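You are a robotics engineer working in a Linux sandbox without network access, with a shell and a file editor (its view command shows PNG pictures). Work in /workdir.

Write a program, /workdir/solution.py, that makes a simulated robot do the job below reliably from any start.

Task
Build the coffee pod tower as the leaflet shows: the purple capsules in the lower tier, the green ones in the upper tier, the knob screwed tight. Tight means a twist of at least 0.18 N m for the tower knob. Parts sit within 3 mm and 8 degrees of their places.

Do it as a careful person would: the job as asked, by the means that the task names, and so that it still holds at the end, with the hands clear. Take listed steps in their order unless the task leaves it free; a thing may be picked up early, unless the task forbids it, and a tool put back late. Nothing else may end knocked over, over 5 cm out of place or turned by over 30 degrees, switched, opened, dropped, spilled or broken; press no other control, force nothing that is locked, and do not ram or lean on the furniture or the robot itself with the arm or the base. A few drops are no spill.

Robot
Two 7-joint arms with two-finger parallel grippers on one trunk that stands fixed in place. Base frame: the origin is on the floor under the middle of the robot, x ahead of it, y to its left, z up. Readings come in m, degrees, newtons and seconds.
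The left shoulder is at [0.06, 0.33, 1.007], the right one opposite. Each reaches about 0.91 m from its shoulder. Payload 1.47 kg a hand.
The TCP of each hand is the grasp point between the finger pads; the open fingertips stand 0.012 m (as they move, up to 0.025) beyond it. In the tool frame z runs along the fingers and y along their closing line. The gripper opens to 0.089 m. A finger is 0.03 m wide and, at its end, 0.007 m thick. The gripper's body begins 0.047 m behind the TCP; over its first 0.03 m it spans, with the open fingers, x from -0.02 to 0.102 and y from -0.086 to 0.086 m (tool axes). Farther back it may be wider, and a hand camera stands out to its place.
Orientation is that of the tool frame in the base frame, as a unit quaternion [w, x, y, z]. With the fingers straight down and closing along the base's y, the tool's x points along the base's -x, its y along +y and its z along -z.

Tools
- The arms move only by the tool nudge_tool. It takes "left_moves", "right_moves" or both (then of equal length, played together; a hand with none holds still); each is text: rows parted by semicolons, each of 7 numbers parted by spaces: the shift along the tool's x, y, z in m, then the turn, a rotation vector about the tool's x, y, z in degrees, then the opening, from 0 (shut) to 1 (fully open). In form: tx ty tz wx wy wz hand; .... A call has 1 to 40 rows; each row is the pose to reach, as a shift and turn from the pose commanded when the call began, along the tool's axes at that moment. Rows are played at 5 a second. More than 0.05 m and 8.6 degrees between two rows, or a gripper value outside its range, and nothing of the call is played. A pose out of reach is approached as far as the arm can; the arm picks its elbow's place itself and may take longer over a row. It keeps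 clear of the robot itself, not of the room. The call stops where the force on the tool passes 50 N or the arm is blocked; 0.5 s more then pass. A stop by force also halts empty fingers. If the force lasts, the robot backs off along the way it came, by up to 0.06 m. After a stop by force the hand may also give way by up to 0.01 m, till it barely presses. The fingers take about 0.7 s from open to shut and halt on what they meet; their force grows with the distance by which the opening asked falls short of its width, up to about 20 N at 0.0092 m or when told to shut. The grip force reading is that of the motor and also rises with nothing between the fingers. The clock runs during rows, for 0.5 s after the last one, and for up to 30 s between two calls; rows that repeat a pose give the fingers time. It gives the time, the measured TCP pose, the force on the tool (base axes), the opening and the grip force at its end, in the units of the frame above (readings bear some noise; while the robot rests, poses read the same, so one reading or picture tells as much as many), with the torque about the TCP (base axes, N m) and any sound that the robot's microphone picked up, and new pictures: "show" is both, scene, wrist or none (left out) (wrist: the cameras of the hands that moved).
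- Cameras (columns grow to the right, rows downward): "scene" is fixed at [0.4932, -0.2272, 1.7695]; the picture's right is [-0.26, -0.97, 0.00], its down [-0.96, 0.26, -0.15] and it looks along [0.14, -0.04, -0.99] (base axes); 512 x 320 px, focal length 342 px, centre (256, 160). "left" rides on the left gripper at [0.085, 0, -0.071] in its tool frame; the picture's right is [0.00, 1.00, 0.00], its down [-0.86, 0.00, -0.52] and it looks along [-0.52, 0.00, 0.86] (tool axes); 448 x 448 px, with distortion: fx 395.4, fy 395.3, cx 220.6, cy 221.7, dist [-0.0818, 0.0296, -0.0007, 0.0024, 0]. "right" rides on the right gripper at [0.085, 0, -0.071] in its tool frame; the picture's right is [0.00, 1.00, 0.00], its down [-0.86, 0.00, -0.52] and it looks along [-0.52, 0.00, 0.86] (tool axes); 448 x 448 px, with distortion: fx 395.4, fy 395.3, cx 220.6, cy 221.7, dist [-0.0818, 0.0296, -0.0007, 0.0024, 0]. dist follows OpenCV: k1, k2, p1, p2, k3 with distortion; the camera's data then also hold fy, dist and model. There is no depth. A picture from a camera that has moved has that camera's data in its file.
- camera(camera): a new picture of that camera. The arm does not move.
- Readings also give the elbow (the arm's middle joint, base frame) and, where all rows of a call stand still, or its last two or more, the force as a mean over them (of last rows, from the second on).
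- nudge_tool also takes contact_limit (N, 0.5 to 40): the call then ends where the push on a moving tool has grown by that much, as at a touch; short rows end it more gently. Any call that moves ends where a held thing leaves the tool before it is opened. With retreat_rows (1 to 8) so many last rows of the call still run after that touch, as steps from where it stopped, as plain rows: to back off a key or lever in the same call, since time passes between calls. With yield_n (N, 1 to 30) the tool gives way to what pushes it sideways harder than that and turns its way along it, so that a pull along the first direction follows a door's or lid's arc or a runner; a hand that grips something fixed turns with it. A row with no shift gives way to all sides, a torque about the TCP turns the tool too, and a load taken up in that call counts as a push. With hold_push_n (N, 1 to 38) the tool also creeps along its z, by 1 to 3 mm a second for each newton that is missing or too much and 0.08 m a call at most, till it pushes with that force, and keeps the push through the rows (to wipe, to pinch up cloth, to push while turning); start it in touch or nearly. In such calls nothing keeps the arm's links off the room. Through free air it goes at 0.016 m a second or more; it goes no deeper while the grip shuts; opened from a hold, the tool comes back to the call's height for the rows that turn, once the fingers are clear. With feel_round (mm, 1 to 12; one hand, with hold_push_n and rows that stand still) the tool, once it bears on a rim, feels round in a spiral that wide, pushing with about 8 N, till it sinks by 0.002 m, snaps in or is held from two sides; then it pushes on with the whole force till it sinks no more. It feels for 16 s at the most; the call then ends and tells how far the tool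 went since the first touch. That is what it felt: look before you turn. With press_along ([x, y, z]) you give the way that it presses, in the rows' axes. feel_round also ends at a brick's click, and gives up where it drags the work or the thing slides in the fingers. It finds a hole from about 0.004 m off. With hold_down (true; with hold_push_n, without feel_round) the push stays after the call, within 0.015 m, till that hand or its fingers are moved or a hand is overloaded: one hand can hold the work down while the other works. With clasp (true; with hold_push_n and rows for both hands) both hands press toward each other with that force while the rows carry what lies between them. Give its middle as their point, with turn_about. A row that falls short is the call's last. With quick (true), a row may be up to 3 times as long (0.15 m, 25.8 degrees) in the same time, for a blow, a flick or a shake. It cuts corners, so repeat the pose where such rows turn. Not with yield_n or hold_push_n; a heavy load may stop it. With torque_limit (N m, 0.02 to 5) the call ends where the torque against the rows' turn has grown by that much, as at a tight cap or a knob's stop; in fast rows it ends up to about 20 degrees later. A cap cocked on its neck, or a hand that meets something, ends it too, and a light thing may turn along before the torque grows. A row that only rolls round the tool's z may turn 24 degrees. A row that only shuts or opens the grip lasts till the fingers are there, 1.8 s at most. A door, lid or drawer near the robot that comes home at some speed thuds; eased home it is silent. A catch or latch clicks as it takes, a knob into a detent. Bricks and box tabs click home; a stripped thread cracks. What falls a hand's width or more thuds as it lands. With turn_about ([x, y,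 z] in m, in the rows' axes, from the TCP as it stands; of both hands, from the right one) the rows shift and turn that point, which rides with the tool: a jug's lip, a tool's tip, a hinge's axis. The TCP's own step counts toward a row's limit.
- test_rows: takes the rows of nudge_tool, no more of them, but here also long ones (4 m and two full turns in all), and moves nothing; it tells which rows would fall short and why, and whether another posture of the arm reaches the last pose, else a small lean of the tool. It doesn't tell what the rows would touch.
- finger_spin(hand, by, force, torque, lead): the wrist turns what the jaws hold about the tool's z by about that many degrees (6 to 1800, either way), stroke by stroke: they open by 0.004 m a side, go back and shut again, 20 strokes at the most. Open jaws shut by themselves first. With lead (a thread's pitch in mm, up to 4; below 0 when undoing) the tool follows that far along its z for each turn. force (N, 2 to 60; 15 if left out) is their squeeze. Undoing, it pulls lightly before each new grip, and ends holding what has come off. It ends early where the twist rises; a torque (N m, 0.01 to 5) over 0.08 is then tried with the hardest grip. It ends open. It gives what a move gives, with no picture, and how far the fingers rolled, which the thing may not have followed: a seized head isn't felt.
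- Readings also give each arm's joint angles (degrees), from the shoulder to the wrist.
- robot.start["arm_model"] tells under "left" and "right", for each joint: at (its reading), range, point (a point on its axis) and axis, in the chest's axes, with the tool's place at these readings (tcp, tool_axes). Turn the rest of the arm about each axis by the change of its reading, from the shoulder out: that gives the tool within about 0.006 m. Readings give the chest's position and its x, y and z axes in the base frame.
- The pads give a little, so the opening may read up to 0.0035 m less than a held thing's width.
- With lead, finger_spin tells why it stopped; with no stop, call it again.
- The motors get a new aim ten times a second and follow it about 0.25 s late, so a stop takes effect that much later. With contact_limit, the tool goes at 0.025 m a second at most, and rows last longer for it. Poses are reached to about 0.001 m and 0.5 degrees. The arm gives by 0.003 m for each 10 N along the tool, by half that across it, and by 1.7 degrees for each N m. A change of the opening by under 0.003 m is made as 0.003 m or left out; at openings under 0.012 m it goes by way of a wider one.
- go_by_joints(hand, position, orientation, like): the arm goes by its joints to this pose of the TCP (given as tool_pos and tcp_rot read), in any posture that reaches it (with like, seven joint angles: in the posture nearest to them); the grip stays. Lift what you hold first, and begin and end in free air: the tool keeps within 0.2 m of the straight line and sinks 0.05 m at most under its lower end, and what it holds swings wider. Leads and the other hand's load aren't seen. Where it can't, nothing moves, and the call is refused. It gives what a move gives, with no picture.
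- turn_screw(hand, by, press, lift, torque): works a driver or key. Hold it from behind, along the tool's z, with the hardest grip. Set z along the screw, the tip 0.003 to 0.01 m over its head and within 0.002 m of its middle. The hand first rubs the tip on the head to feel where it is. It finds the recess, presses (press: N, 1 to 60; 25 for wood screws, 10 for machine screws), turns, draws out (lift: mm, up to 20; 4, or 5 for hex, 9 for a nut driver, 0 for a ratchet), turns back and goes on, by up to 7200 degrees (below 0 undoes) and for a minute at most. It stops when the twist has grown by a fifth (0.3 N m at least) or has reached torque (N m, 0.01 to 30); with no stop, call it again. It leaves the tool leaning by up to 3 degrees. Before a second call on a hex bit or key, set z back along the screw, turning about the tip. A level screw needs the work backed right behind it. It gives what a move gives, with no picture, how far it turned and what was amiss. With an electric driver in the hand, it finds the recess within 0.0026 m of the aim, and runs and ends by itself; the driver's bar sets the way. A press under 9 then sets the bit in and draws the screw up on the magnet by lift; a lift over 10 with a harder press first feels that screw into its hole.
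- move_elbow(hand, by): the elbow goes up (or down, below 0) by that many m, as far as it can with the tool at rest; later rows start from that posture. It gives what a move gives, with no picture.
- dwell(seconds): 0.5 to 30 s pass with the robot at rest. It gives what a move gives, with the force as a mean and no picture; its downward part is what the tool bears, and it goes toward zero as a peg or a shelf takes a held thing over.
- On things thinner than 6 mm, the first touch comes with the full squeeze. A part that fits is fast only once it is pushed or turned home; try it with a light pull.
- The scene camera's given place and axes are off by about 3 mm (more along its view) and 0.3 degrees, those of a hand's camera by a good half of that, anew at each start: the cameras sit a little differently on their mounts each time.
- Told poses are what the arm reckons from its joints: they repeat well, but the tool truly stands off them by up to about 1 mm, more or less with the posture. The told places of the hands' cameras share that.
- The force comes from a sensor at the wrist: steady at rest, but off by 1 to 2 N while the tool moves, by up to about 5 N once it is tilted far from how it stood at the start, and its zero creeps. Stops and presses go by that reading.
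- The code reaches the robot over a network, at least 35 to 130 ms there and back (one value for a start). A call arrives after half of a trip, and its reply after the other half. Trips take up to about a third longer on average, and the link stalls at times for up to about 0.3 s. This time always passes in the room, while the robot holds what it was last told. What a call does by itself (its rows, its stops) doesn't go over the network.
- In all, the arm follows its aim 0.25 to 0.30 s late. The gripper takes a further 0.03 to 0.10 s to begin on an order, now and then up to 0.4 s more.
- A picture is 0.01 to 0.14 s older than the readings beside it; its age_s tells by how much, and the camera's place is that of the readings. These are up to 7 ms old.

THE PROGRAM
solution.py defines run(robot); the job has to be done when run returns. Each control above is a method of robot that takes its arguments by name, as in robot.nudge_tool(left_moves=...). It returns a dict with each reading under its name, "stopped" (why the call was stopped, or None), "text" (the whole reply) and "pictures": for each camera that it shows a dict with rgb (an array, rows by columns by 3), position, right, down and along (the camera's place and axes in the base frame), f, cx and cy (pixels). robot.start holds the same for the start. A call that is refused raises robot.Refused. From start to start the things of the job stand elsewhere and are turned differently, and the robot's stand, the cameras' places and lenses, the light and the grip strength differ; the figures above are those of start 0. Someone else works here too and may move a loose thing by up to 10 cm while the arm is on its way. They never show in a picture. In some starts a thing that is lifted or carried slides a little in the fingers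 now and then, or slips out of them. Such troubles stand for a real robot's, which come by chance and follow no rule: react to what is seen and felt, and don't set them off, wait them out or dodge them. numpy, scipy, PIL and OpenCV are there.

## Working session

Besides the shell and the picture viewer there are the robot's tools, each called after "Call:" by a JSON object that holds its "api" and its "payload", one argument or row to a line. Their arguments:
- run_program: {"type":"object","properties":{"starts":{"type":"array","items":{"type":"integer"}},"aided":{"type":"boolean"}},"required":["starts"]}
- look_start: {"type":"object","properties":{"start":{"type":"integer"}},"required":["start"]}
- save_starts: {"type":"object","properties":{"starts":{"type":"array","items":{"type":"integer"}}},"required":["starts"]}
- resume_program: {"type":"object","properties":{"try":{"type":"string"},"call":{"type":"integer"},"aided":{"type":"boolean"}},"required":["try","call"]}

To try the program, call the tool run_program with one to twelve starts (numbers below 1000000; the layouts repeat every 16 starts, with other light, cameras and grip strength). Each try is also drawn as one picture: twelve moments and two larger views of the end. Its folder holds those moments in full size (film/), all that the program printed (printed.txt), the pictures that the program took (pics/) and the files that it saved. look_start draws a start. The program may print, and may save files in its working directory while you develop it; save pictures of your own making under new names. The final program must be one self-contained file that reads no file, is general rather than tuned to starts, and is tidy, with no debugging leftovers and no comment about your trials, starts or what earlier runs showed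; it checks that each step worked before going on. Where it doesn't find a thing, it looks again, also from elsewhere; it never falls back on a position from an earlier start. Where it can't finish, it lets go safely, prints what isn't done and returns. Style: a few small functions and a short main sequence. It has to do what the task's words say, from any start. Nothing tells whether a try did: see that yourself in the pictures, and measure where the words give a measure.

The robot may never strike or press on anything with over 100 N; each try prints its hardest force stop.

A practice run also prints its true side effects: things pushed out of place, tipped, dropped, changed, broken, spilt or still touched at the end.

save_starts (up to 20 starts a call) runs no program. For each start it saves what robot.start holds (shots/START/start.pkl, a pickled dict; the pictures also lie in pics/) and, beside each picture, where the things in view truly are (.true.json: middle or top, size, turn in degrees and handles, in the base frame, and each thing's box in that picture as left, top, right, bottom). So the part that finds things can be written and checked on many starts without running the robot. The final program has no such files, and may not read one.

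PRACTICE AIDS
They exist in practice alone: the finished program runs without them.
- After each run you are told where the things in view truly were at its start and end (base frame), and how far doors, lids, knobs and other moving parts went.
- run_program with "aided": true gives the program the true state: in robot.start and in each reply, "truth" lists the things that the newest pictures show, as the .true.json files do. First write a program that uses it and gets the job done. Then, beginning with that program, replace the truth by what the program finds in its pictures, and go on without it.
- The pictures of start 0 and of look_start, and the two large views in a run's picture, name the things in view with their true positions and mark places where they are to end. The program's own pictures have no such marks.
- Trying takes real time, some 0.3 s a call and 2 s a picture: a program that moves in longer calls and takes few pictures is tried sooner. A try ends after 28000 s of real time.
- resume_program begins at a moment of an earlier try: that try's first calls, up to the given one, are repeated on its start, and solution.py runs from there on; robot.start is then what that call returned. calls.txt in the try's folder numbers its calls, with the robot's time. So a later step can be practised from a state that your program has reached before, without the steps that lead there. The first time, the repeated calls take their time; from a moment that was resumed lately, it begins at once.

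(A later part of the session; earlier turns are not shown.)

```bash
cd /workdir && cat src/e_plan.py src/a_head.py
```

```text
# ---------------------------------------------------------------- choosing how to hold things

CLEARANCE = 0.014

# Ways to take a part, as lists of the hand's turn from the part's heading, its lean and its shift along the tool's x.
FROM_ABOVE = list(product(range(0, 360, 10), range(-20, 41, 10), [0]))
PLUMB = list(product(range(0, 360, 10), [0], [0]))
TIPPING = [*product([0], (-35, -30), [0]), *product([180], (45, 50, 55, 60, 65), [0])]
FLIPPING = list(product(range(0, 360, 30), (-35, 60, 65), [0]))
ACROSS = list(product((0, 180), range(-30, 51, 10), [0]))
ENDWISE = list(product((75, 90, 105, 255, 270, 285), range(-30, 51, 10), (-0.006, 0, 0.006)))


def above(hand, z=TRAVEL):
    return hand + RISE * (z - hand[..., 2:3])


def route(arm, scene, goal):
    """The corners of a way to above the goal; the hand turns only where it has room to."""
    def roomy(hand):
        away = hand[..., :2] - arm.shoulder[:2]
        place = arm.shoulder[:2] + unit(away) * np.linalg.norm(away, axis=-1, keepdims=True).clip(0.40, 0.64)
        place = np.maximum(place, (0, scene.wall + 0.19))
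        ahead = heading(place - arm.shoulder[:2])[..., None]
        return np.concatenate([place, hand[..., 2:3], hand[..., 3:4].clip(ahead - 140, ahead + 140), hand[..., 4:].clip(-15, 15)], -1)

    start = above(arm.hand, max(arm.hand[2], TRAVEL))
    return [start, roomy(start), roomy(goal), goal]


def travel(arm, scene, goal):
    corners = route(arm, scene, goal)
    arm.move(*(corners[::3] if (abs(goal - arm.hand)[3:] < 12).all() else corners))


def rate_room(hands, width, field):
    """How far the hand stays from everything: 0 where it touches, 1 where it has ample room."""
    points = moved(tool_frame(hands), hand_points(width))
    guards = [grown(field + (field > TABLE + 0.001) * margin / 2, margin) for margin in (0.002, 0.004, 0.008, 0.012, 0.02)]
    return (points[..., 2:] > look_up(np.dstack(guards), points) + 0.001).all(axis=1).mean(axis=1)


def rate_posture(arm, scene, hands, field):
    """How far the arm stays from its limits and from the room on its way to the hand poses, from 0 to 1."""
    joints, slack, guard = np.broadcast_to(arm.joints, (len(hands), 7)), [], grown(field, 0.08)
    start, (low, high) = np.broadcast_to(arm.hand, hands.shape), arm.model["range"].T
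    for goal in (*route(arm, scene, above(hands))[2:], hands):
        joints, start = arm.predict(joints, steps(start, [goal], 0.08, 20) + [goal] * 2, True)[-1], goal
        tool, links, _ = arm.links(joints)
        elbow, wrist = links[:, 3], links[:, 4]
        slack += [2 - np.linalg.norm(tool[:, :3, 3] - goal[:, :3], axis=-1) / 0.002,
                  (np.minimum(joints - low, high - joints).min(axis=-1) - 12) / 25,
                  (joints[:, 3] - 35) / 20, (155 - joints[:, 3]) / 10, (joints[:, 5] - 22) / 20,
                  (elbow[:, 1] - scene.wall - 0.11) / 0.04, (wrist[:, 1] - scene.wall - 0.10) / 0.04,
                  (wrist[:, 2] - look_up(guard, wrist) - 0.08) / 0.03]
    return np.min(slack, axis=0).clip(0, 1)


def rate(arm, scene, hands, width, part=None):
    """The merit of hand poses for taking a part of that width or setting it down; 0 rules a pose out."""
    _, first, same = np.unique(np.round(hands.reshape(-1, 5) / (0.002, 0.002, 0.002, 5, 5)), True, True, axis=0)
    unlike, field = hands.reshape(-1, 5)[first], scene.heights(without=part)
    merit = 1.0 * (abs(unlike[:, 4]) < 66)
    if merit.any():
        merit[merit > 0] = rate_room(unlike[merit > 0], width + CLEARANCE, field)
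    if merit.any():
        merit[merit > 0] = np.minimum(merit[merit > 0], rate_posture(arm, scene, unlike[merit > 0], field))
    return merit[same].reshape(hands.shape[:-1])


def hands_for(arm, tools):
    return hand_pose(tools, heading(tools[..., :3, 3] - arm.shoulder))


def span(part, way):
    return part.kind.height if way is ENDWISE else part.kind.width


def grasps(arm, part, way):
    """The hand poses that have the part between the fingers."""
    axis, width = part.pose[:3, 2], span(part, way)
    centre = part.pose[:3, 3] + axis * (width / 2 if way is ENDWISE else part.kind.hold)
    yaw = heading(part.pose[:3, 1]) - 90
    tools = (tool_frame([(*centre, yaw + turn, lean) for turn, lean, _ in way])
             @ frame([(shift, 0, 0.010 - fingertip(width)) for _, _, shift in way]))
    lowest = moved(tools, hand_boxes(width)[0])[..., 2].min(axis=-1)
    return hands_for(arm, frame(UP * np.maximum(TABLE + 0.003 - lowest, 0)[:, None]) @ tools)


def choose_grasp(arm, scene, part, way, goals):
    """The best hand pose for taking the part to one of the goals, or None."""
    hands, (turns, leans, shifts) = grasps(arm, part, way), np.array(way).T
    merit = rate(arm, scene, hands, span(part, way), part)
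    effort = abs(leans) / 150 + abs(hands[:, 3] - arm.hand[3]) / 1500 + abs(shifts) * 20 + part.lies * abs(wrap(turns, 90)) / 80
    hands, effort, merit = hands[merit > 0], effort[merit > 0, None], merit[merit > 0, None]
    if not len(hands):
        return None
    ends = hands_for(arm, goals @ np.linalg.inv(part.pose) @ tool_frame(hands)[:, None])
    end_merit = rate(arm, scene, ends, span(part, way), part)
    score = np.minimum(merit, end_merit) + (merit + end_merit) / 10 - effort - abs(ends[..., 3] - hands[:, 3:4]) / 1500
    return hands[np.where(end_merit > 0, score, -9).max(axis=1).argmax()] if end_merit.any() else None


def choose_goal(arm, scene, goals):
    """The index of the goal to which the held part is best brought."""
    hands = hands_for(arm, goals @ np.linalg.inv(arm.held.pose))
    merit = rate(arm, scene, hands, arm.width)
    if not merit.any():
        raise Failed(f"the hand has no room to set the {arm.held.kind.name} down")
    return np.where(merit > 0, merit - abs(hands[:, 3] - arm.hand[3]) / 1000, -9).argmax()


def easy_goals(arms, scene, part, rest, way):
    """Poses like rest, at free spots within the arms' reach, from which the first arm can well take the part that way."""
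    spots = scene.free_spots(part, arms)
    if not len(spots):
        raise Failed(f"there is no free place for the {part.kind.name}")
    goals = (frame(spots)[:, None] @ YAWS[::2] @ frame((*-rest[:2, 3], -TABLE)) @ rest).reshape(-1, 4, 4)
    hands = np.array([grasps(arms[0], Thing(part.kind, goal), way) for goal in goals])
    merit = rate(arms[0], scene.finished(), hands, part.kind.width, part).max(axis=1)
    return goals[merit >= 0.7 * merit.max()]
"""Builds the coffee pod tower. Lengths are in metres, angles in degrees.

A hand pose is (x, y, z, yaw, lean): yaw is the side to which its camera stands out, and lean
swings the fingers from straight down toward that side. A part's pose is a 4 x 4 matrix whose
origin is the middle of the face that the part stands on.
"""
from copy import copy
from dataclasses import dataclass
from itertools import product

import cv2
import numpy as np
from scipy import ndimage
from scipy.spatial.transform import Rotation

TABLE = 0.74
TRAVEL = 0.94
FULL_OPENING = 0.089
SWING = 38
UP = np.array([0.0, 0.0, 1.0])
RISE = np.array([0.0, 0.0, 1.0, 0.0, 0.0])


class Failed(Exception):
    """A step did not work."""


# ---------------------------------------------------------------- geometry

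def rotation(vector):
    vector = np.radians(vector)
    return Rotation.from_rotvec(vector.reshape(-1, 3)).as_matrix().reshape(*vector.shape, 3)


def rotation_vector(matrix):
    vector = Rotation.from_matrix(matrix.reshape(-1, 3, 3)).as_rotvec(degrees=True)
    return vector.reshape(matrix.shape[:-1])


def frame(position=(0, 0, 0), turn=(0, 0, 0)):
    position, turn = np.broadcast_arrays(position, turn)
    pose = np.zeros((*position.shape[:-1], 4, 4))
    pose[..., :3, :3], pose[..., :3, 3], pose[..., 3, 3] = rotation(turn), position, 1
    return pose


def moved(pose, points):
    return points @ np.swapaxes(pose[..., :3, :3], -1, -2) + pose[..., None, :3, 3]


def tool_frame(hand):
    hand = np.asarray(hand, float)
    return (frame(hand[..., :3], hand[..., 3:4] * UP) @ frame(turn=(180, 0, 0))
            @ frame(turn=hand[..., 4:5] * (0, 1, 0)))


def hand_pose(tool, near_yaw):
    yaw = near_yaw + wrap(heading(tool[..., :3, 1]) + 90 - near_yaw)
    lean = np.where(abs(tool[..., 2, 1]) < 0.15, np.degrees(np.arctan2(tool[..., 2, 0], -tool[..., 2, 2])), 180)
    return np.concatenate([tool[..., :3, 3], np.stack([yaw, lean], -1)], -1)


def changes(x=0, y=0, z=0, pitch=0, yaw=0):
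    """Frames for all combinations of these shifts and turns."""
    grid = np.array(list(product(*map(np.atleast_1d, (x, y, z, 0, pitch, yaw)))), float)
    return frame(grid[:, :3], grid[:, 3:])


def unit(vector):
    return vector / (np.linalg.norm(vector, axis=-1, keepdims=True) + 1e-12)


def heading(vector):
    return np.degrees(np.arctan2(vector[..., 1], vector[..., 0]))


def wrap(angle, period=360):
    return (angle + period / 2) % period - period / 2


def distance(a, b):
    return np.linalg.norm(a[..., :2, 3] - b[..., :2, 3], axis=-1)


def steps(start, corners, stride=0.04, turn=8.0):
    """Hand poses along straight lines through the corners."""
    path = []
    for end in corners:
        change = end - start
        count = max(np.linalg.norm(change[..., :3], axis=-1).max() / stride,
                    np.linalg.norm(change[..., 3:], axis=-1).max() / turn)
        if count > 1e-6:
            path += [start + change * k / np.ceil(count) for k in range(1, int(np.ceil(count)) + 1)]
        start = end
    return path
```

```bash
cd /workdir && cat src/d_scene.py src/b_parts.py src/b_hand.py src/z_dev.py build.sh
```

```text
# ---------------------------------------------------------------- what stands where

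YAWS = changes(yaw=range(0, 360, 10))


def heights(things):
    """The table map of how high the things reach."""
    field = np.full(MAP_SHAPE, TABLE, np.float32)
    for _, corners in sorted((solid for thing in things for solid in thing.solids), key=lambda s: s[1][:, 2].max()):
        paint(field, cells(corners), corners[:, 2].max())
    return field


def grown(field, margin):
    return cv2.dilate(field, cv2.getStructuringElement(cv2.MORPH_ELLIPSE, (2 * round(margin / CELL) + 1,) * 2))


def look_up(field, points):
    column, row = np.moveaxis(np.round(cells(points)).astype(int), -1, 0)
    return field[row.clip(0, MAP_SHAPE[0] - 1), column.clip(0, MAP_SHAPE[1] - 1)]


def settle(views, kind, place, reaches=NEAR):
    """The thing that the views show near a place: standing if it may be, else on its side or its head."""
    thing, = search(views, [Thing(kind, place)], place, changes(yaw=kind.guesses), reaches=reaches)
    if kind.lying and thing.support < 0.7:
        for rest, starts in (kind.on_side, YAWS[::3]), (frame(UP * kind.height, (0, 180, 0)), YAWS[:1]):
            fallen, = search(views, [Thing(kind, place @ rest)], place, starts, reaches=reaches)
            if fallen.support > thing.support + (0.05 if kind is KNOB else 0.15):
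                thing = fallen
    return thing


def find(views, kind, count, known):
    """The things of a kind that the views bear out best, away from those that are known."""
    allowed = grown(heights(known), 0.008) < TABLE + 0.001
    found = [(likeness, settle(views, kind, place)) for likeness, place in candidates(views, kind, allowed)[:count + 3]]
    found.sort(key=lambda each: -each[0] - each[1].support)
    return [thing for likeness, thing in found[:count] if likeness > 0.45 and thing.support > 0.3]


def find_wall(views):
    """The y at which the table's top ends on the right."""
    layer = table_map(views, "blue", 0)[0] - table_map(views, "brown", 0)[0]
    near, far = np.round((np.array([0.45, 0.8]) - MAP_CORNER[0]) / CELL).astype(int)
    profile = np.median(layer[near:far, :MAP_SHAPE[1] // 3], axis=0)
    return MAP_CORNER[1] + CELL * ndimage.gaussian_filter1d(profile, 3, order=1).argmax() + 0.01


class Scene:
    """What the robot knows of the table."""

    def __init__(self):
        self.wall = -0.45  # a cautious guess till the wall has been seen
        self.fixtures, self.loose = [], []
        self.tower = {}  # the base and the parts that are in their places, by their numbers
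        self.area = np.zeros(MAP_SHAPE, np.uint8)

    @property
    def things(self):
        return [*self.fixtures, *self.loose, *self.tower.values()]

    @property
    def missing(self):
        return [number for number in PLAN if number not in self.tower]

    def heights(self, without=None):
        field = heights([thing for thing in self.things if thing is not without])
        field[:, :round((self.wall - MAP_CORNER[1]) / CELL)] = 2.0
        return field

    def take_stock(self, views):
        """Finds the leaflet, the label feeder and the parts that are not accounted for."""
        self.fixtures = []
        for view in views:
            view.hidden = [solid for thing in self.things for solid in thing.solids]
        for kind in (LEAFLET, FEEDER):
            self.fixtures += find(views, kind, 1, self.things)
        for kind in (TIER, PURPLE, GREEN, KNOB, SPACER):
            wanted = sum(step[0] is kind for step in PLAN.values()) - sum(thing.kind is kind for thing in self.things)
            if wanted > 0:
                self.loose += find(views, kind, wanted, self.things)
        if not self.area.any():
            paint(self.area, cells(np.array([thing.pose[:3, 3] for thing in (self.tower[0], *self.loose)])), 1)

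    def seats(self, number):
        """The poses that a part may take on the tower."""
        kind, carrier, place = PLAN[number]
        seat = self.tower[carrier].pose @ frame(np.array(place) / 1000)
        if kind in (TIER, SPACER):
            seat[:3, :3] = self.tower[0].pose[:3, :3]
            return seat @ YAWS[::9]
        return seat @ YAWS

    def finished(self):
        """The scene as it will be when the tower is complete."""
        future = copy(self)
        for number in self.missing:
            future.tower = {**future.tower, number: Thing(PLAN[number][0], future.seats(number)[0])}
        return future

    def free_spots(self, part, arms):
        """A few roomy places between the parts, easy for these arms to reach."""
        room = ndimage.distance_transform_edt(self.heights(part) < TABLE + 0.001) * CELL
        places = MAP_CORNER + np.stack(np.indices(MAP_SHAPE), -1) * CELL
        merit = np.minimum(room, ndimage.distance_transform_edt(self.area) * CELL + 0.05) * self.area
        for arm in arms:
            merit *= abs(np.linalg.norm(places - arm.shoulder[:2], axis=-1) - 0.52) < 0.14
        spots = []
        while len(spots) < 4 and merit.max() > part.kind.radius + 0.008:
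            spots.append(places[np.unravel_index(merit.argmax(), MAP_SHAPE)])
            merit *= np.linalg.norm(places - spots[-1], axis=-1) > 0.04
        return np.c_[np.reshape(spots, (-1, 2)), np.full(len(spots), TABLE)]

# ---------------------------------------------------------------- the things, as convex solids

# The colour step from outside a solid to inside it; a step of zero stands for any change.
STEPS = {"dark": (-0.6, -0.6, -0.6), "light": (0.6, 0.6, 0.6), "rim": (-0.6, -0.6, -0.6),
         "body": (0, 0, 0), "face": (0, 0, 0), "hole": (0, 0, 0), "metal": (0, 0, 0)}


def lathe(tone, *rings, at=(0, 0), sides=32):
    """A solid from (half width, height) rings, in millimetres."""
    angles = (np.arange(sides) + 0.5) * 2 * np.pi / sides
    circle = np.c_[np.cos(angles), np.sin(angles)] * (np.sqrt(2) if sides == 4 else 1.003)
    return tone, np.vstack([np.c_[circle * radius + at, np.full(sides, z)] for radius, z in rings]) / 1000


def box(tone, x, y, z, turn=0):
    corners = np.stack(np.meshgrid(x, y, z), -1).reshape(-1, 3) / 1000
    return tone, corners @ rotation(turn * UP).T


CUPS = 52.7 * np.array([(1, 1), (-1, 1), (-1, -1), (1, -1)]) / np.sqrt(2)
CAPSULE = [lathe("body", (17.5, 0), (22, 43)), lathe("face", (25, 45)),
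           lathe("light", (21.6, 45)), lathe("dark", (20.2, 45))]


@dataclass(eq=False)
class Kind:
    name: str
    solids: list
    colour: str           # the layer of a picture in which it stands out ...
    pattern: list         # ... as these flat solids, each with its value
    level: float          # ... at this height over the table
    turns: tuple = (0,)   # turns of the pattern to try
    guesses: tuple = (0,)  # further turns from which to fit the outline
    width: float = 0.0    # between the fingers
    hold: float = 0.0     # where on its axis they hold it
    lying: tuple = ()     # on its side: the height of its origin and the rise of its axis
    heart: float = 0.0    # where on its axis its colour is centred

    @property
    def height(self):
        return max(corners[:, 2].max() for _, corners in self.solids)

    @property
    def radius(self):
        return max(np.hypot(*corners.T[:2]).max() for _, corners in self.solids)

    @property
    def on_side(self):
        return frame((-self.heart, 0, self.lying[0]), (0, 90 - self.lying[1], 0))


BASE = Kind("base", [lathe("body", (58, 0), (58, 13.5)), lathe("face", (58, 13.5)),
                     *[lathe("metal", (5, low), (5, high), sides=4) for low, high in ((13.5, 44), (44, 76), (76, 104))],
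                     lathe("light", (5, 104), (3.3, 106.3), sides=4),
                     lathe("metal", (4.1, 106.3), (4.1, 115.3), (3.2, 117.5)), lathe("light", (3.2, 117.5))],
            "red", [lathe(0, (68, 0)), lathe(1, (58, 0))], 0.014)
TIER = Kind("tier", [*[box("dark", (-40, 40), (-6, 6), (0, 6), turn) for turn in (45, 135)],
                     *[lathe("dark", (23.6, 0), (24.2, 16), at=cup) for cup in CUPS],
                     *[lathe("rim", (21, 16), at=cup) for cup in CUPS],
                     lathe("dark", (11, 0), (11, 30)), lathe("face", (10.8, 30)), lathe("hole", (5.4, 30), sides=4)],
            "grey", [lathe(0, (80, 0)), lathe(-1, (14, 0)), *[lathe(-1, (23, 0), at=cup) for cup in CUPS]], 0.012,
            tuple(range(0, 90, 10)), (0,), 0.022, 0.027)
SPACER = Kind("spacer", [lathe("metal", (11, 0), (11, 32)), lathe("face", (11, 32)), lathe("hole", (5.5, 32), sides=4)],
              "blue", [lathe(0, (24, 0)), lathe(-1, (12, 0))], 0.022, (0,), (0, 30, 60), 0.022, 0.032, (0.011, 0), 0.016)
KNOB = Kind("knob", [lathe("metal", (8.3, 0), (8.3, 22.6)), lathe("body", (9.3, 22.6), (14.3, 27), (14.3, 39), (12, 43)),
                     lathe("face", (12, 43))],
            "brown", [lathe(0, (26, 0)), lathe(1, (13, 0))], 0.022, (0,), (0,), 0.030, 0.035, (0.015, 0), 0.030)
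PURPLE, GREEN = (Kind(f"{colour} capsule", CAPSULE, colour, [lathe(0, (35, 0)), lathe(1, (25, 0))], 0.040,
                      (0,), (0,), 0.050, 0.041, (0.0183, 9.5), 0.022) for colour in ("purple", "green"))
LEAFLET = Kind("leaflet", [("light", np.array([(z * 0.7 + back, y, z) for y in (-0.21, 0.21) for back in (0, 0.003)
                                               for z in (low, low + 0.0265)])) for low in np.arange(10) * 0.0265],
               "red", [box(0, (-12, 12), (-250, 250), 0), box(1, (0, 12), (-210, 210), 0)], 0.004, tuple(range(-30, 31, 2)))
FEEDER = Kind("label feeder", [box("dark", (-23, 95), (-60, 60), (0, 75)), box("light", (-47, 47), (-47, 47), (75,))],
              "red", [box(0, (-54, 102), (-66, 66), 0), box(-1, (-23, 95), (-60, 60), 0), box(1, (-47, 47), (-47, 47), 0)],
              0.075, tuple(range(0, 360, 10)), (0, 90, 180, 270))

# By its number in the order of building: each part, the part that it rests on (the base is 0), and where on that (mm).
PLAN = dict(enumerate([(TIER, 0, (0, 0, 14)), *[(PURPLE, 1, (*cup, 3)) for cup in CUPS], (SPACER, 1, (0, 0, 30)),
                       (TIER, 6, (0, 0, 32)), *[(GREEN, 7, (*cup, 3)) for cup in CUPS], (KNOB, 7, (0, 0, 38))], 1))
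UPPER_TIER, LAST = 7, 12


@dataclass(eq=False)
class Thing:
    kind: Kind
    pose: np.ndarray
    support: float = 0.0  # the share of its outline that the pictures bear out

    @property
    def solids(self):
        return [(tone, moved(self.pose, corners)) for tone, corners in self.kind.solids]

    @property
    def middle(self):
        return frame(self.pose[:3, 3] + self.pose[:3, 2] * self.kind.height / 2)

    @property
    def stands(self):
        return self.pose[2, 2] > 0.7

    @property
    def lies(self):
        return abs(self.pose[2, 2]) < 0.7


def fingertip(width):
    """How far the fingertips stand beyond the TCP."""
    return np.interp(width, (0.03, 0.05, 0.062, 0.089), (0.025, 0.023, 0.0207, 0.013))


def hand_boxes(width):
    """The hand at an opening, as boxes in the tool's frame; the first six are its fingers."""
    gap, tip, knuckle = width * 500, fingertip(width) * 1000, 54 + width * 370
    fingers = [((-15, 15), (gap, gap + 7), (tip - 12, tip)), ((-15, 15), (gap, gap + 11), (tip - 30, tip - 12)),
               ((-15, 15), (gap, gap + 24), (tip - 60, tip - 30))]
    boxes = [(x, np.multiply(y, side), z) for x, y, z in fingers for side in (-1, 1)]
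    boxes += [((-16, 16), (-knuckle, knuckle), (-80, -45)), ((-22, 22), (-52, 52), (-80, -45)),
              ((-38, 38), (-52, 52), (-180, -80)), ((-58, -34), (-18, 18), (-120, -80)),
              ((70, 112), (-17, 17), (-102, -61)), ((37, 75), (-10, 10), (-125, -90))]
    return [box("", *sides)[1] for sides in boxes]


def hand_points(width):
    """Points all over the hand's surface."""
    points = []
    for corners in hand_boxes(width):
        low, high = corners.min(axis=0), corners.max(axis=0)
        grid = np.stack(np.meshgrid(*map(np.linspace, low, high, ((high - low) / 0.009).astype(int) + 2)), -1)
        points.append(grid[((grid == low) | (grid == high)).any(axis=-1)])
    return np.vstack(points)

# ---- dev harness
import pickle as _pk, time as _time, traceback as _tb
np.set_printoptions(precision=4, suppress=True, linewidth=250)
_LOG = []
def log(*a):
    _LOG.append(' '.join(str(x) for x in a))
def _strip(r):
    r = dict(r); r['pictures'] = {k: {a: b for a, b in p.items() if a != 'rgb'} for k, p in (r.get('pictures') or {}).items()}
    return r
class _Proxy:
    def __init__(s, r): s._r = r; s.start = r.start; s.Refused = r.Refused; s.calls = [('start', {}, _strip(r.start))]
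    def __getattr__(s, name):
        def f(**k):
            r = getattr(s._r, name)(**k); s.calls.append((name, k, _strip(r)))
            side = k.get('hand') or k.get('camera') or ('left' if 'left_moves' in k else 'right')
            if name == 'camera': log('#%d' % (len(s.calls) - 1), 'camera', side); return r
            opt = {a: (len(b.split(';')) if 'moves' in a else np.round(b, 3).tolist() if not isinstance(b, (str, bool)) else b) for a, b in k.items()}
            note = [l for l in r['text'].split('\n') if not l.startswith(('left_', 'right_', 't:', 'chest', 'right joints', 'left joints'))]
            log('#%d' % (len(s.calls) - 1), name[:5], *opt.values(), 't', r['t'], r[side + '_tool_pos'], np.round(r[side + '_joint angles']).astype(int).tolist(), 'ey', r[side + '_elbow'][1], 'F', r[side + '_wrist_force'][2], 'w', r[side + '_width'], note or '')
            return r
        return f
_run = run
def run(robot):
    p = _Proxy(robot); t0 = _time.time()
    try: _run(p)
    except Exception:
        log(_tb.format_exc()); raise
    finally:
        log('real time', _time.time() - t0)
        _pk.dump(p.calls, open('calls.pkl', 'wb')); open('log.txt', 'w').write('\n'.join(_LOG) + '\n')
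#!/bin/bash
cd /workdir
case "$1" in
  final) cat src/[a-y]_*.py | grep -v '^ *log(' > solution.py;;
  fault) cat src/[a-y]_*.py fault.py src/z_dev.py > solution.py;;
  *) cat src/[a-y]_*.py src/z_dev.py > solution.py;;
esac
python3 -c "import ast;ast.parse(open('solution.py').read())"
```

```bash
cd /workdir && cat src/b_sight.py; cat fake.py offline.py pc.py
```

```text
# ---------------------------------------------------------------- seeing

CELL = 0.002
MAP_CORNER, MAP_SHAPE = np.array([0.1, -0.8]), (550, 750)
NEAR, FAR = (10, 7, 5, 3, 3), (24, 24, 16, 16, 10, 7, 5, 3, 3)  # how many pixels off a fit looks for edges, round by round


def cells(points):
    """Places on the table map, as (column, row)."""
    return ((points[..., :2] - MAP_CORNER) / CELL)[..., ::-1]


def paint(canvas, pixels, value):
    hull = cv2.convexHull(np.round(pixels * 16).astype(np.int32))
    return cv2.fillConvexPoly(canvas, hull, float(value), shift=4)


class View:
    """A new picture from a hand's camera, freed of distortion."""

    def __init__(self, arm):
        picture = arm.robot.camera(camera=arm.side)["pictures"][arm.side]
        self.arm, self.tool, self.gap = arm, arm.tool, arm.width / 2
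        self.told = np.eye(4)
        self.told[:3] = np.array([picture[key] for key in ("right", "down", "along", "position")]).T
        self.lens = np.array([[picture["f"], 0, picture["cx"]], [0, picture["fy"], picture["cy"]], [0, 0, 1]])
        rgb = cv2.undistort(picture["rgb"].astype(np.float32), self.lens, np.array(picture["dist"]))
        self.rgb = cv2.GaussianBlur(rgb, (0, 0), 0.8)
        self.free = np.ones(rgb.shape[:2], np.uint8)
        for corners in hand_boxes(arm.width)[:6]:
            paint(self.free, self.project(moved(self.tool, corners)), 0)
        self.free = cv2.erode(self.free, np.ones((7, 7)), borderValue=0)
        self.hidden = []

    @property
    def camera(self):
        return self.told @ self.arm.mount

    def project(self, points, motion=np.eye(4), slip=np.eye(4)):
        pixels = moved(np.linalg.inv(self.camera @ slip) @ motion, points) @ self.lens.T
        return pixels[..., :2] / np.maximum(pixels[..., 2:], 0.01)

    def layer(self, colour):
        red, green, blue = np.log(self.rgb + 25).transpose(2, 0, 1)
        if colour in ("red", "grey"):
            light = red if colour == "red" else green
            return light - np.median(light[self.free > 0])
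        tints = {"purple": np.minimum(red, blue) - green, "green": green - np.maximum(red, blue),
                 "brown": np.minimum(red - green, (red - blue) / 2), "blue": (blue - red) / 2}
        return np.clip(tints[colour], 0, 0.25) * 3


def table_map(views, colour, level):
    """The mean of the views' layers, laid on a level plane; and where any of them shows it."""
    total, count = np.zeros((2, *MAP_SHAPE), np.float32)
    plane = np.array([[0, CELL, MAP_CORNER[0]], [CELL, 0, MAP_CORNER[1]], [0, 0, TABLE + level], [0, 0, 1]])
    for view in views:
        warp = view.lens @ (np.linalg.inv(view.camera) @ plane)[:3]
        seen = cv2.warpPerspective(np.dstack([view.layer(colour) * view.free, view.free]), warp, MAP_SHAPE[::-1],
                                   flags=cv2.INTER_LINEAR | cv2.WARP_INVERSE_MAP)
        total += seen[..., 0]
        count += seen[..., 1]
    return total / np.maximum(count, 1), count > 0


def back_to_front(view, things):
    """The solids of things with a common axis, in the order in which they hide each other."""
    axis = things[0].pose[:3, 2]
    solids = sorted((solid for thing in things for solid in thing.solids), key=lambda s: round((s[1] @ axis).mean(), 6))
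    return solids if (view.camera[:3, 3] - solids[-1][1][0]) @ axis > 0 else solids[::-1]


def outline(view, solids):
    """Points on the visible edges of the solids, with their normals in the picture and their colour steps."""
    edges, hulls = [], []
    for index, (tone, corners) in enumerate(solids + view.hidden):
        pixels = view.project(corners)
        first = cv2.convexHull(pixels.astype(np.float32), returnPoints=False)[:, 0]
        second = np.roll(first, -1)
        sides = pixels[second] - pixels[first]
        normals = unit(sides[:, ::-1] * (1, -1))
        hulls.append((index, tone, pixels[first], normals))
        if index < len(solids):
            ends = np.r_[0, np.cumsum(np.linalg.norm(sides, axis=1))]
            side, share = np.divmod(np.interp(np.arange(1, ends[-1], max(3, ends[-1] / 150)), ends, range(len(ends))), 1)
            side = side.astype(int)
            points = corners[first[side]] + (corners[second[side]] - corners[first[side]]) * share[:, None]
            edges.append((points, normals[side], np.full(len(side), index), np.full(len(side), tone, "U8")))
    points, normals, owners, tones = map(np.concatenate, zip(*edges))
    pixels = view.project(points)
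    inside = ((pixels > 6) & (pixels < np.array(view.free.shape[::-1]) - 7)).all(axis=1)
    between = abs(moved(np.linalg.inv(view.tool), points)[:, 1]) < view.gap + 0.002
    keep = inside & (between | (view.free[tuple((pixels * inside[:, None]).astype(int).T[::-1])] > 0))
    for index, tone, corners, outward in hulls:
        depth = (pixels @ outward.T - (corners * outward).sum(axis=1)).max(axis=1)
        keep &= (depth > 0.7) | (owners == index) | ((owners > index) & (tones != tone))
    return points[keep], normals[keep], np.array([STEPS[tone] for tone in tones[keep]]).reshape(-1, 3)


def find_edges(view, pixels, normals, steps, reach):
    """How far along each normal the picture has such an edge, and how strong that is."""
    offsets = np.arange(-reach - 1, reach + 1.1, 0.5)
    places = (pixels[:, None] + normals[:, None] * offsets[:, None]).astype(np.float32)
    profile = cv2.remap(view.rgb, places, None, cv2.INTER_LINEAR, borderMode=cv2.BORDER_REPLICATE)
    change, offsets = (profile[:, :-4] - profile[:, 4:]) / 2, offsets[2:-2]
    strength = np.where(steps.any(axis=1)[:, None], (change * steps[:, None]).sum(-1), np.linalg.norm(change, axis=-1))
    peaks = (strength >= np.roll(strength, 1, 1)) & (strength >= np.roll(strength, -1, 1)) & (abs(offsets) < reach)
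    best = (peaks * np.sqrt(np.maximum(strength, 0)) * (1 - 0.6 * (offsets / reach) ** 2)).argmax(axis=1)
    before, peak, after = (strength[np.arange(len(best)), (best + k) % len(offsets)] for k in (-1, 0, 1))
    shift = 0.25 * (after - before) / np.maximum(2 * peak - before - after, 1e-3)
    return offsets[best] + np.clip(shift, -0.25, 0.25), np.clip(peak / 3 - 0.5, 0, 1) * (best > 0)


def fit(views, things, pivot, spread, reaches=NEAR, mount_spread=(0,) * 6):
    """Shifts and turns the things together till their outlines lie on the pictures' edges.

    spread is the expected error along and about the pivot's axes. With mount_spread, the camera's
    place on its hand is corrected too.
    """
    spread, change = np.r_[spread, mount_spread], np.zeros(12)
    scenes = [(view, back_to_front(view, things)) for view in views]
    for reach in reaches:
        trials = (change + np.vstack([np.zeros(12), np.eye(12) / 100])) * spread
        nudges = frame(trials[:, 6:9], trials[:, 9:])
        motions = pivot @ frame(trials[:, :3], trials[:, 3:6]) @ np.linalg.inv(pivot)
        found = [(np.zeros((1, 12)), [0], [0])]
        for view, solids in scenes:
            seen_as = view.camera @ np.linalg.inv(view.camera @ nudges[0]) @ motions[0]
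            points, normals, steps = outline(view, [(tone, moved(seen_as, corners)) for tone, corners in solids])
            if len(points) > 10:
                pixels = view.project(moved(np.linalg.inv(seen_as), points), motions, nudges)
                found.append((((pixels[1:] - pixels[0]) * normals).sum(-1).T * 100,
                              *find_edges(view, pixels[0], normals, steps, reach)))
        slopes, misses, weights = map(np.concatenate, zip(*found))
        step = np.zeros(12)
        for _ in range(4):
            left = misses - slopes @ step
            weighted = slopes.T * weights / (1 + (3 * left / reach) ** 2) ** 2 * min(1, 100 / len(weights))
            step = np.linalg.solve(weighted @ slopes + np.eye(12), weighted @ misses - change)
        change += step
    change *= spread
    views[0].arm.mount = views[0].arm.mount @ frame(change[6:9], change[9:])
    motion = pivot @ frame(change[:3], change[3:6]) @ np.linalg.inv(pivot)
    support = (weights * np.exp(-(left / 1.5) ** 2)).sum() / max(len(weights), 40)
    return [Thing(thing.kind, motion @ thing.pose, support) for thing in things]


def search(views, things, pivot, starts, spread=(0.01, 0.01, 0, 0, 0, 20), enough=1.0, **options):
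    """The best fit of the things, begun from each of these changes about the pivot till one is good enough."""
    fits = []
    for start in pivot @ starts:
        guess = [Thing(thing.kind, start @ np.linalg.inv(pivot) @ thing.pose) for thing in things]
        fits.append(fit(views, guess, start, spread, **options))
        if fits[-1][0].support > enough:
            break
    return max(fits, key=lambda fitted: fitted[0].support)


def candidates(views, kind, allowed=True):
    """The places, with a turn, where the table map looks most like the kind's pattern."""
    layer, seen = table_map(views, kind.colour, kind.level)
    layer += 0.04 * (-1.0) ** np.add.outer(*map(np.arange, MAP_SHAPE)).astype(np.float32)
    scores = []
    for turn in kind.turns:
        shapes = [(value, (corners @ rotation(turn * UP).T)[:, 1::-1] / CELL) for value, corners in kind.pattern]
        half = int(abs(shapes[0][1]).max()) + 1
        pattern, mask = np.zeros((2, 2 * half + 1, 2 * half + 1), np.float32)
        for value, pixels in shapes:
            paint(pattern, pixels + half, value)
            paint(mask, pixels + half, 1)
        mask /= mask.sum()
        pattern = (pattern - (pattern * mask).sum()) * mask
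        variance = cv2.filter2D(layer ** 2, -1, mask) - cv2.filter2D(layer, -1, mask) ** 2
        scores.append(cv2.filter2D(layer, -1, pattern) / np.sqrt(variance * (pattern ** 2 / (mask + 1e-9)).sum()) * seen)
    score = np.max(scores, axis=0) * allowed
    peaks = np.argwhere((score == ndimage.maximum_filter(score, 21)) & (score > 0.3))
    peaks = sorted(map(tuple, peaks), key=lambda peak: -score[peak])
    return [(score[peak], frame((*(MAP_CORNER + np.array(peak) * CELL), TABLE),
                                UP * kind.turns[np.argmax([each[peak] for each in scores])])) for peak in peaks]

# kinematic stand-in for the robot, for offline checks of the motion code
import pickle,numpy as np
from scipy.spatial.transform import Rotation
class Fake:
    def __init__(s,G,start):
        s.G=G; s.start=pickle.load(open(f'/workdir/shots/{start}/start.pkl','rb')); s.rep=dict(s.start); s.rep['stopped']=None
        s.arms={k:G['Arm'](s,k) for k in('left','right')}; s.hist={'left':[],'right':[]}; s.calls=[]
    def put(s,side,q,w=None):
        A=s.arms[side]; T=A.links(q)[0]; x,y,z,ww=Rotation.from_matrix(T[:3,:3]).as_quat()
        s.rep=dict(s.rep); s.rep.update({side+'_tool_pos':T[:3,3],side+'_tcp_rot':[ww,x,y,z],side+'_joint angles':q})
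        if w is not None: s.rep[side+'_width']=w
        A.read(s.rep); return s.rep
    def nudge_tool(s,**k):
        side='left' if 'left_moves' in k else 'right'; A=s.arms[side]; G=s.G
        rows=np.array([r.split() for r in k[side+'_moves'].split(';')],float); T=A.tool@G['frame'](rows[:,:3],rows[:,3:6])
        H=np.c_[T[:,:3,3],G['heading'](T[:,:3,1])+90,np.degrees(np.arctan2(T[:,2,0],-T[:,2,2]))]
        Q=A.predict(A.joints,np.repeat(H,2,0)); s.hist[side]+=list(Q); s.calls.append(('nudge',len(rows)))
        w=rows[-1,6]*0.089
        if len(rows)==1 and w<A.width-0.015: s.stop=A.width-0.014
        s.rep[side+'_wrist_force']=[0,0,-3*getattr(s,'pull',0)]; s.pull=False
        s.rep['stopped']=None
        if 'torque_limit' in k: s.n=getattr(s,'n',0)+1; s.rep['stopped']='torque' if s.n>9 else None
        s.rep[side+'_ft_torque']=[0,0,0]
        if w>getattr(s,'stop',0): s.stop=0
        return s.put(side,Q[-1],max(w,s.stop))
    def move_elbow(s,hand,by):
        A=s.arms[hand]; Q=A.predict(A.joints,[A.hand]*12,True); s.hist[hand]+=list(Q); s.calls.append(('elbow',by)); return s.put(hand,Q[-1])
# kinematic dry run of the whole job on recorded scenes, with perception stubbed
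from dev import *
import time,sys,os,pickle,types
from fake import Fake
from truth import things
G=load_src(); G['log']=lambda *a:None
g=types.SimpleNamespace(**G)
def scene_of(run):
    f=f"/workdir/v/layout{run}.pkl"
    sc=g.Scene(); sc.wall,sc.area,L=pickle.load(open(f,'rb')); K={G[n].name:G[n] for n in NAMES.values()}
    sc.fixtures,sc.loose,tw=[[g.Thing(K[n],p,1) for n,p in l] for l in L]; sc.tower={0:tw[0]}
    return sc
def dry(run,mode):
    sc=scene_of(run); F=Fake(G,int(run)); arms=(g.Arm(F,'right'),g.Arm(F,'left')); out=[]
    for t in sc.loose:
        if mode=='head' and t.kind in (g.KNOB,g.GREEN): t.pose=g.frame((*t.middle[:2,3],0.74+t.kind.height))@g.frame(turn=g.UP*np.random.uniform(0,360))@g.frame(turn=(0,180,0))
        if mode=='head' and t.kind in (g.PURPLE,g.SPACER): t.pose=g.frame((*t.middle[:2,3],0.74))@g.frame(turn=g.UP*np.random.uniform(0,360))@t.kind.on_side
    H=dict(G)
    def seated(a,s,n,seat): s.tower[n]=g.Thing(g.PLAN[n][0],seat)
    G.update(View=lambda arm:None,see_again=lambda a,p:True,see_in_hand=lambda a:None,see_tower=lambda v,t:t,check_seated=seated,check_grip=lambda a:None)
    def lg(*a):
        if a[0] in('  grasp','  place'):
            h=a[1]; out.append('%s(%.0f,%.0f)'%(a[0][2],h[3]-g.heading(h[:3]-arms[0].shoulder),h[4]))
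        if a[0]=='  turned': F.pull=True
    G['log']=lg
    g.park(arms[1],sc); g.look_from(arms[0],sc,g.VIEWPOINTS+g.ELSEWHERE[np.random.randint(3)])
    t0=time.time()
    try:
        for n in sc.missing:
            out.append('| '+g.PLAN[n][0].name[:3]); g.add_part(arms,sc,n)
        g.screw_tight(arms[0],sc); g.look_round(arms[0],sc,sc.tower[0],0.96); g.park(arms[0],sc)
    except g.Failed as e: out.append('FAILED '+str(e))
    G.update(H)
    Q=np.array(F.hist['right']); L=arms[0].links(Q)[1]
    print(run,'%.0fs'%(time.time()-t0),len(F.calls),'calls',sum(c[1] for c in F.calls if c[0]=='nudge'),'rows; qmin',Q.min(0).round(),'qmax',Q.max(0).round(),'elbow %.3f W %.3f'%(L[:,3,1].min()-sc.wall,L[:,4,1].min()-sc.wall),'left',len(F.hist['left']),'\n   ',' '.join(out),flush=True)
for run in sys.argv[2:]: dry(run,sys.argv[1])
# planner coverage: one part is moved or has fallen; perception is stubbed
from dev import *
import time,sys,os,pickle,types
from fake import Fake
G=load_src(); G['log']=lambda *a:None
g=types.SimpleNamespace(**G)
def scene_of(n):
    sc=g.Scene(); sc.wall,sc.area,L=pickle.load(open(f'/workdir/v/layout{n}.pkl','rb')); K={G[n].name:G[n] for n in NAMES.values()}
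    sc.fixtures,sc.loose,tw=[[g.Thing(K[n],p,1) for n,p in l] for l in L]; sc.tower={0:tw[0]}
    return sc
def seated(a,s,n,seat): s.tower[n]=g.Thing(g.PLAN[n][0],seat)
G.update(View=lambda arm:None,see_again=lambda a,p:True,see_in_hand=lambda a:None,see_tower=lambda v,t:t,check_seated=seated,check_grip=lambda a:None)
def case(n,seed,mode):
    rng=np.random.default_rng([n,seed]); sc=scene_of(n); xmin=min(t.middle[0,3] for t in sc.loose)
    step=int(rng.integers(1,13))
    while mode=='fallen' and g.PLAN[step][0] is g.TIER: step=int(rng.integers(1,13))
    for k in range(1,step+1):
        part=min((t for t in sc.loose if t.kind is g.PLAN[k][0]),key=lambda t:g.distance(t.pose,sc.tower[0].pose))
        if k<step: sc.loose.remove(part); seated(None,sc,k,sc.seats(k)[0])
    old=part.pose; occ=g.grown(sc.heights(part),0.004 if mode=='fallen' else 0.012)>g.TABLE+0.001
    for _ in range(200):
        a=rng.uniform(0,2*np.pi); d=rng.uniform(0.03,0.10) if mode=='moved' else abs(rng.normal(0,0.06))
        sh=g.frame((d*np.cos(a),d*np.sin(a),0))
        part.pose=sh@old if mode=='moved' else sh@g.frame((*old[:2,3],0.74),g.UP*rng.uniform(0,360))@part.kind.on_side
        if part.middle[0,3]>xmin-0.02 and not (occ&(g.heights([part])>g.TABLE+0.001)).any(): break
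    else: part.pose=old
    return sc,step,part
def dry(n,seed,mode,verbose=False):
    sc,step,part=case(n,seed,mode); F=Fake(G,n); arms=(g.Arm(F,'right'),g.Arm(F,'left')); out=[]
    def lg(*a):
        if a[0] in('  grasp','  place'):
            h=a[1]; out.append('%s(%.0f,%.0f)'%(a[0][2],h[3],h[4]))
        if a[0]=='  turned': F.pull=True
    G['log']=lg
    g.park(arms[1],sc); g.look_from(arms[0],sc,g.VIEWPOINTS[-1:]); t0=time.time(); m=part.middle[:2,3].copy(); hd=g.heading(part.pose[:3,2])
    res='ok'
    try:
        k=step
        while part in sc.loose:
            G['add_part'](arms,sc,k); k+=1
    except g.Failed as e: res='FAILED '+str(e)
    print(mode,n,seed,step,part.kind.name,np.round(m*1000),'wall %.0f'%(1000*(m[1]-sc.wall)),'h%.0f'%hd if part.lies else '',res,'%.0fs'%(time.time()-t0),' '.join(out),flush=True)
if __name__=='__main__':
    for seed in eval(sys.argv[2]):
        for n in range(16): dry(n,seed,sys.argv[1])
```

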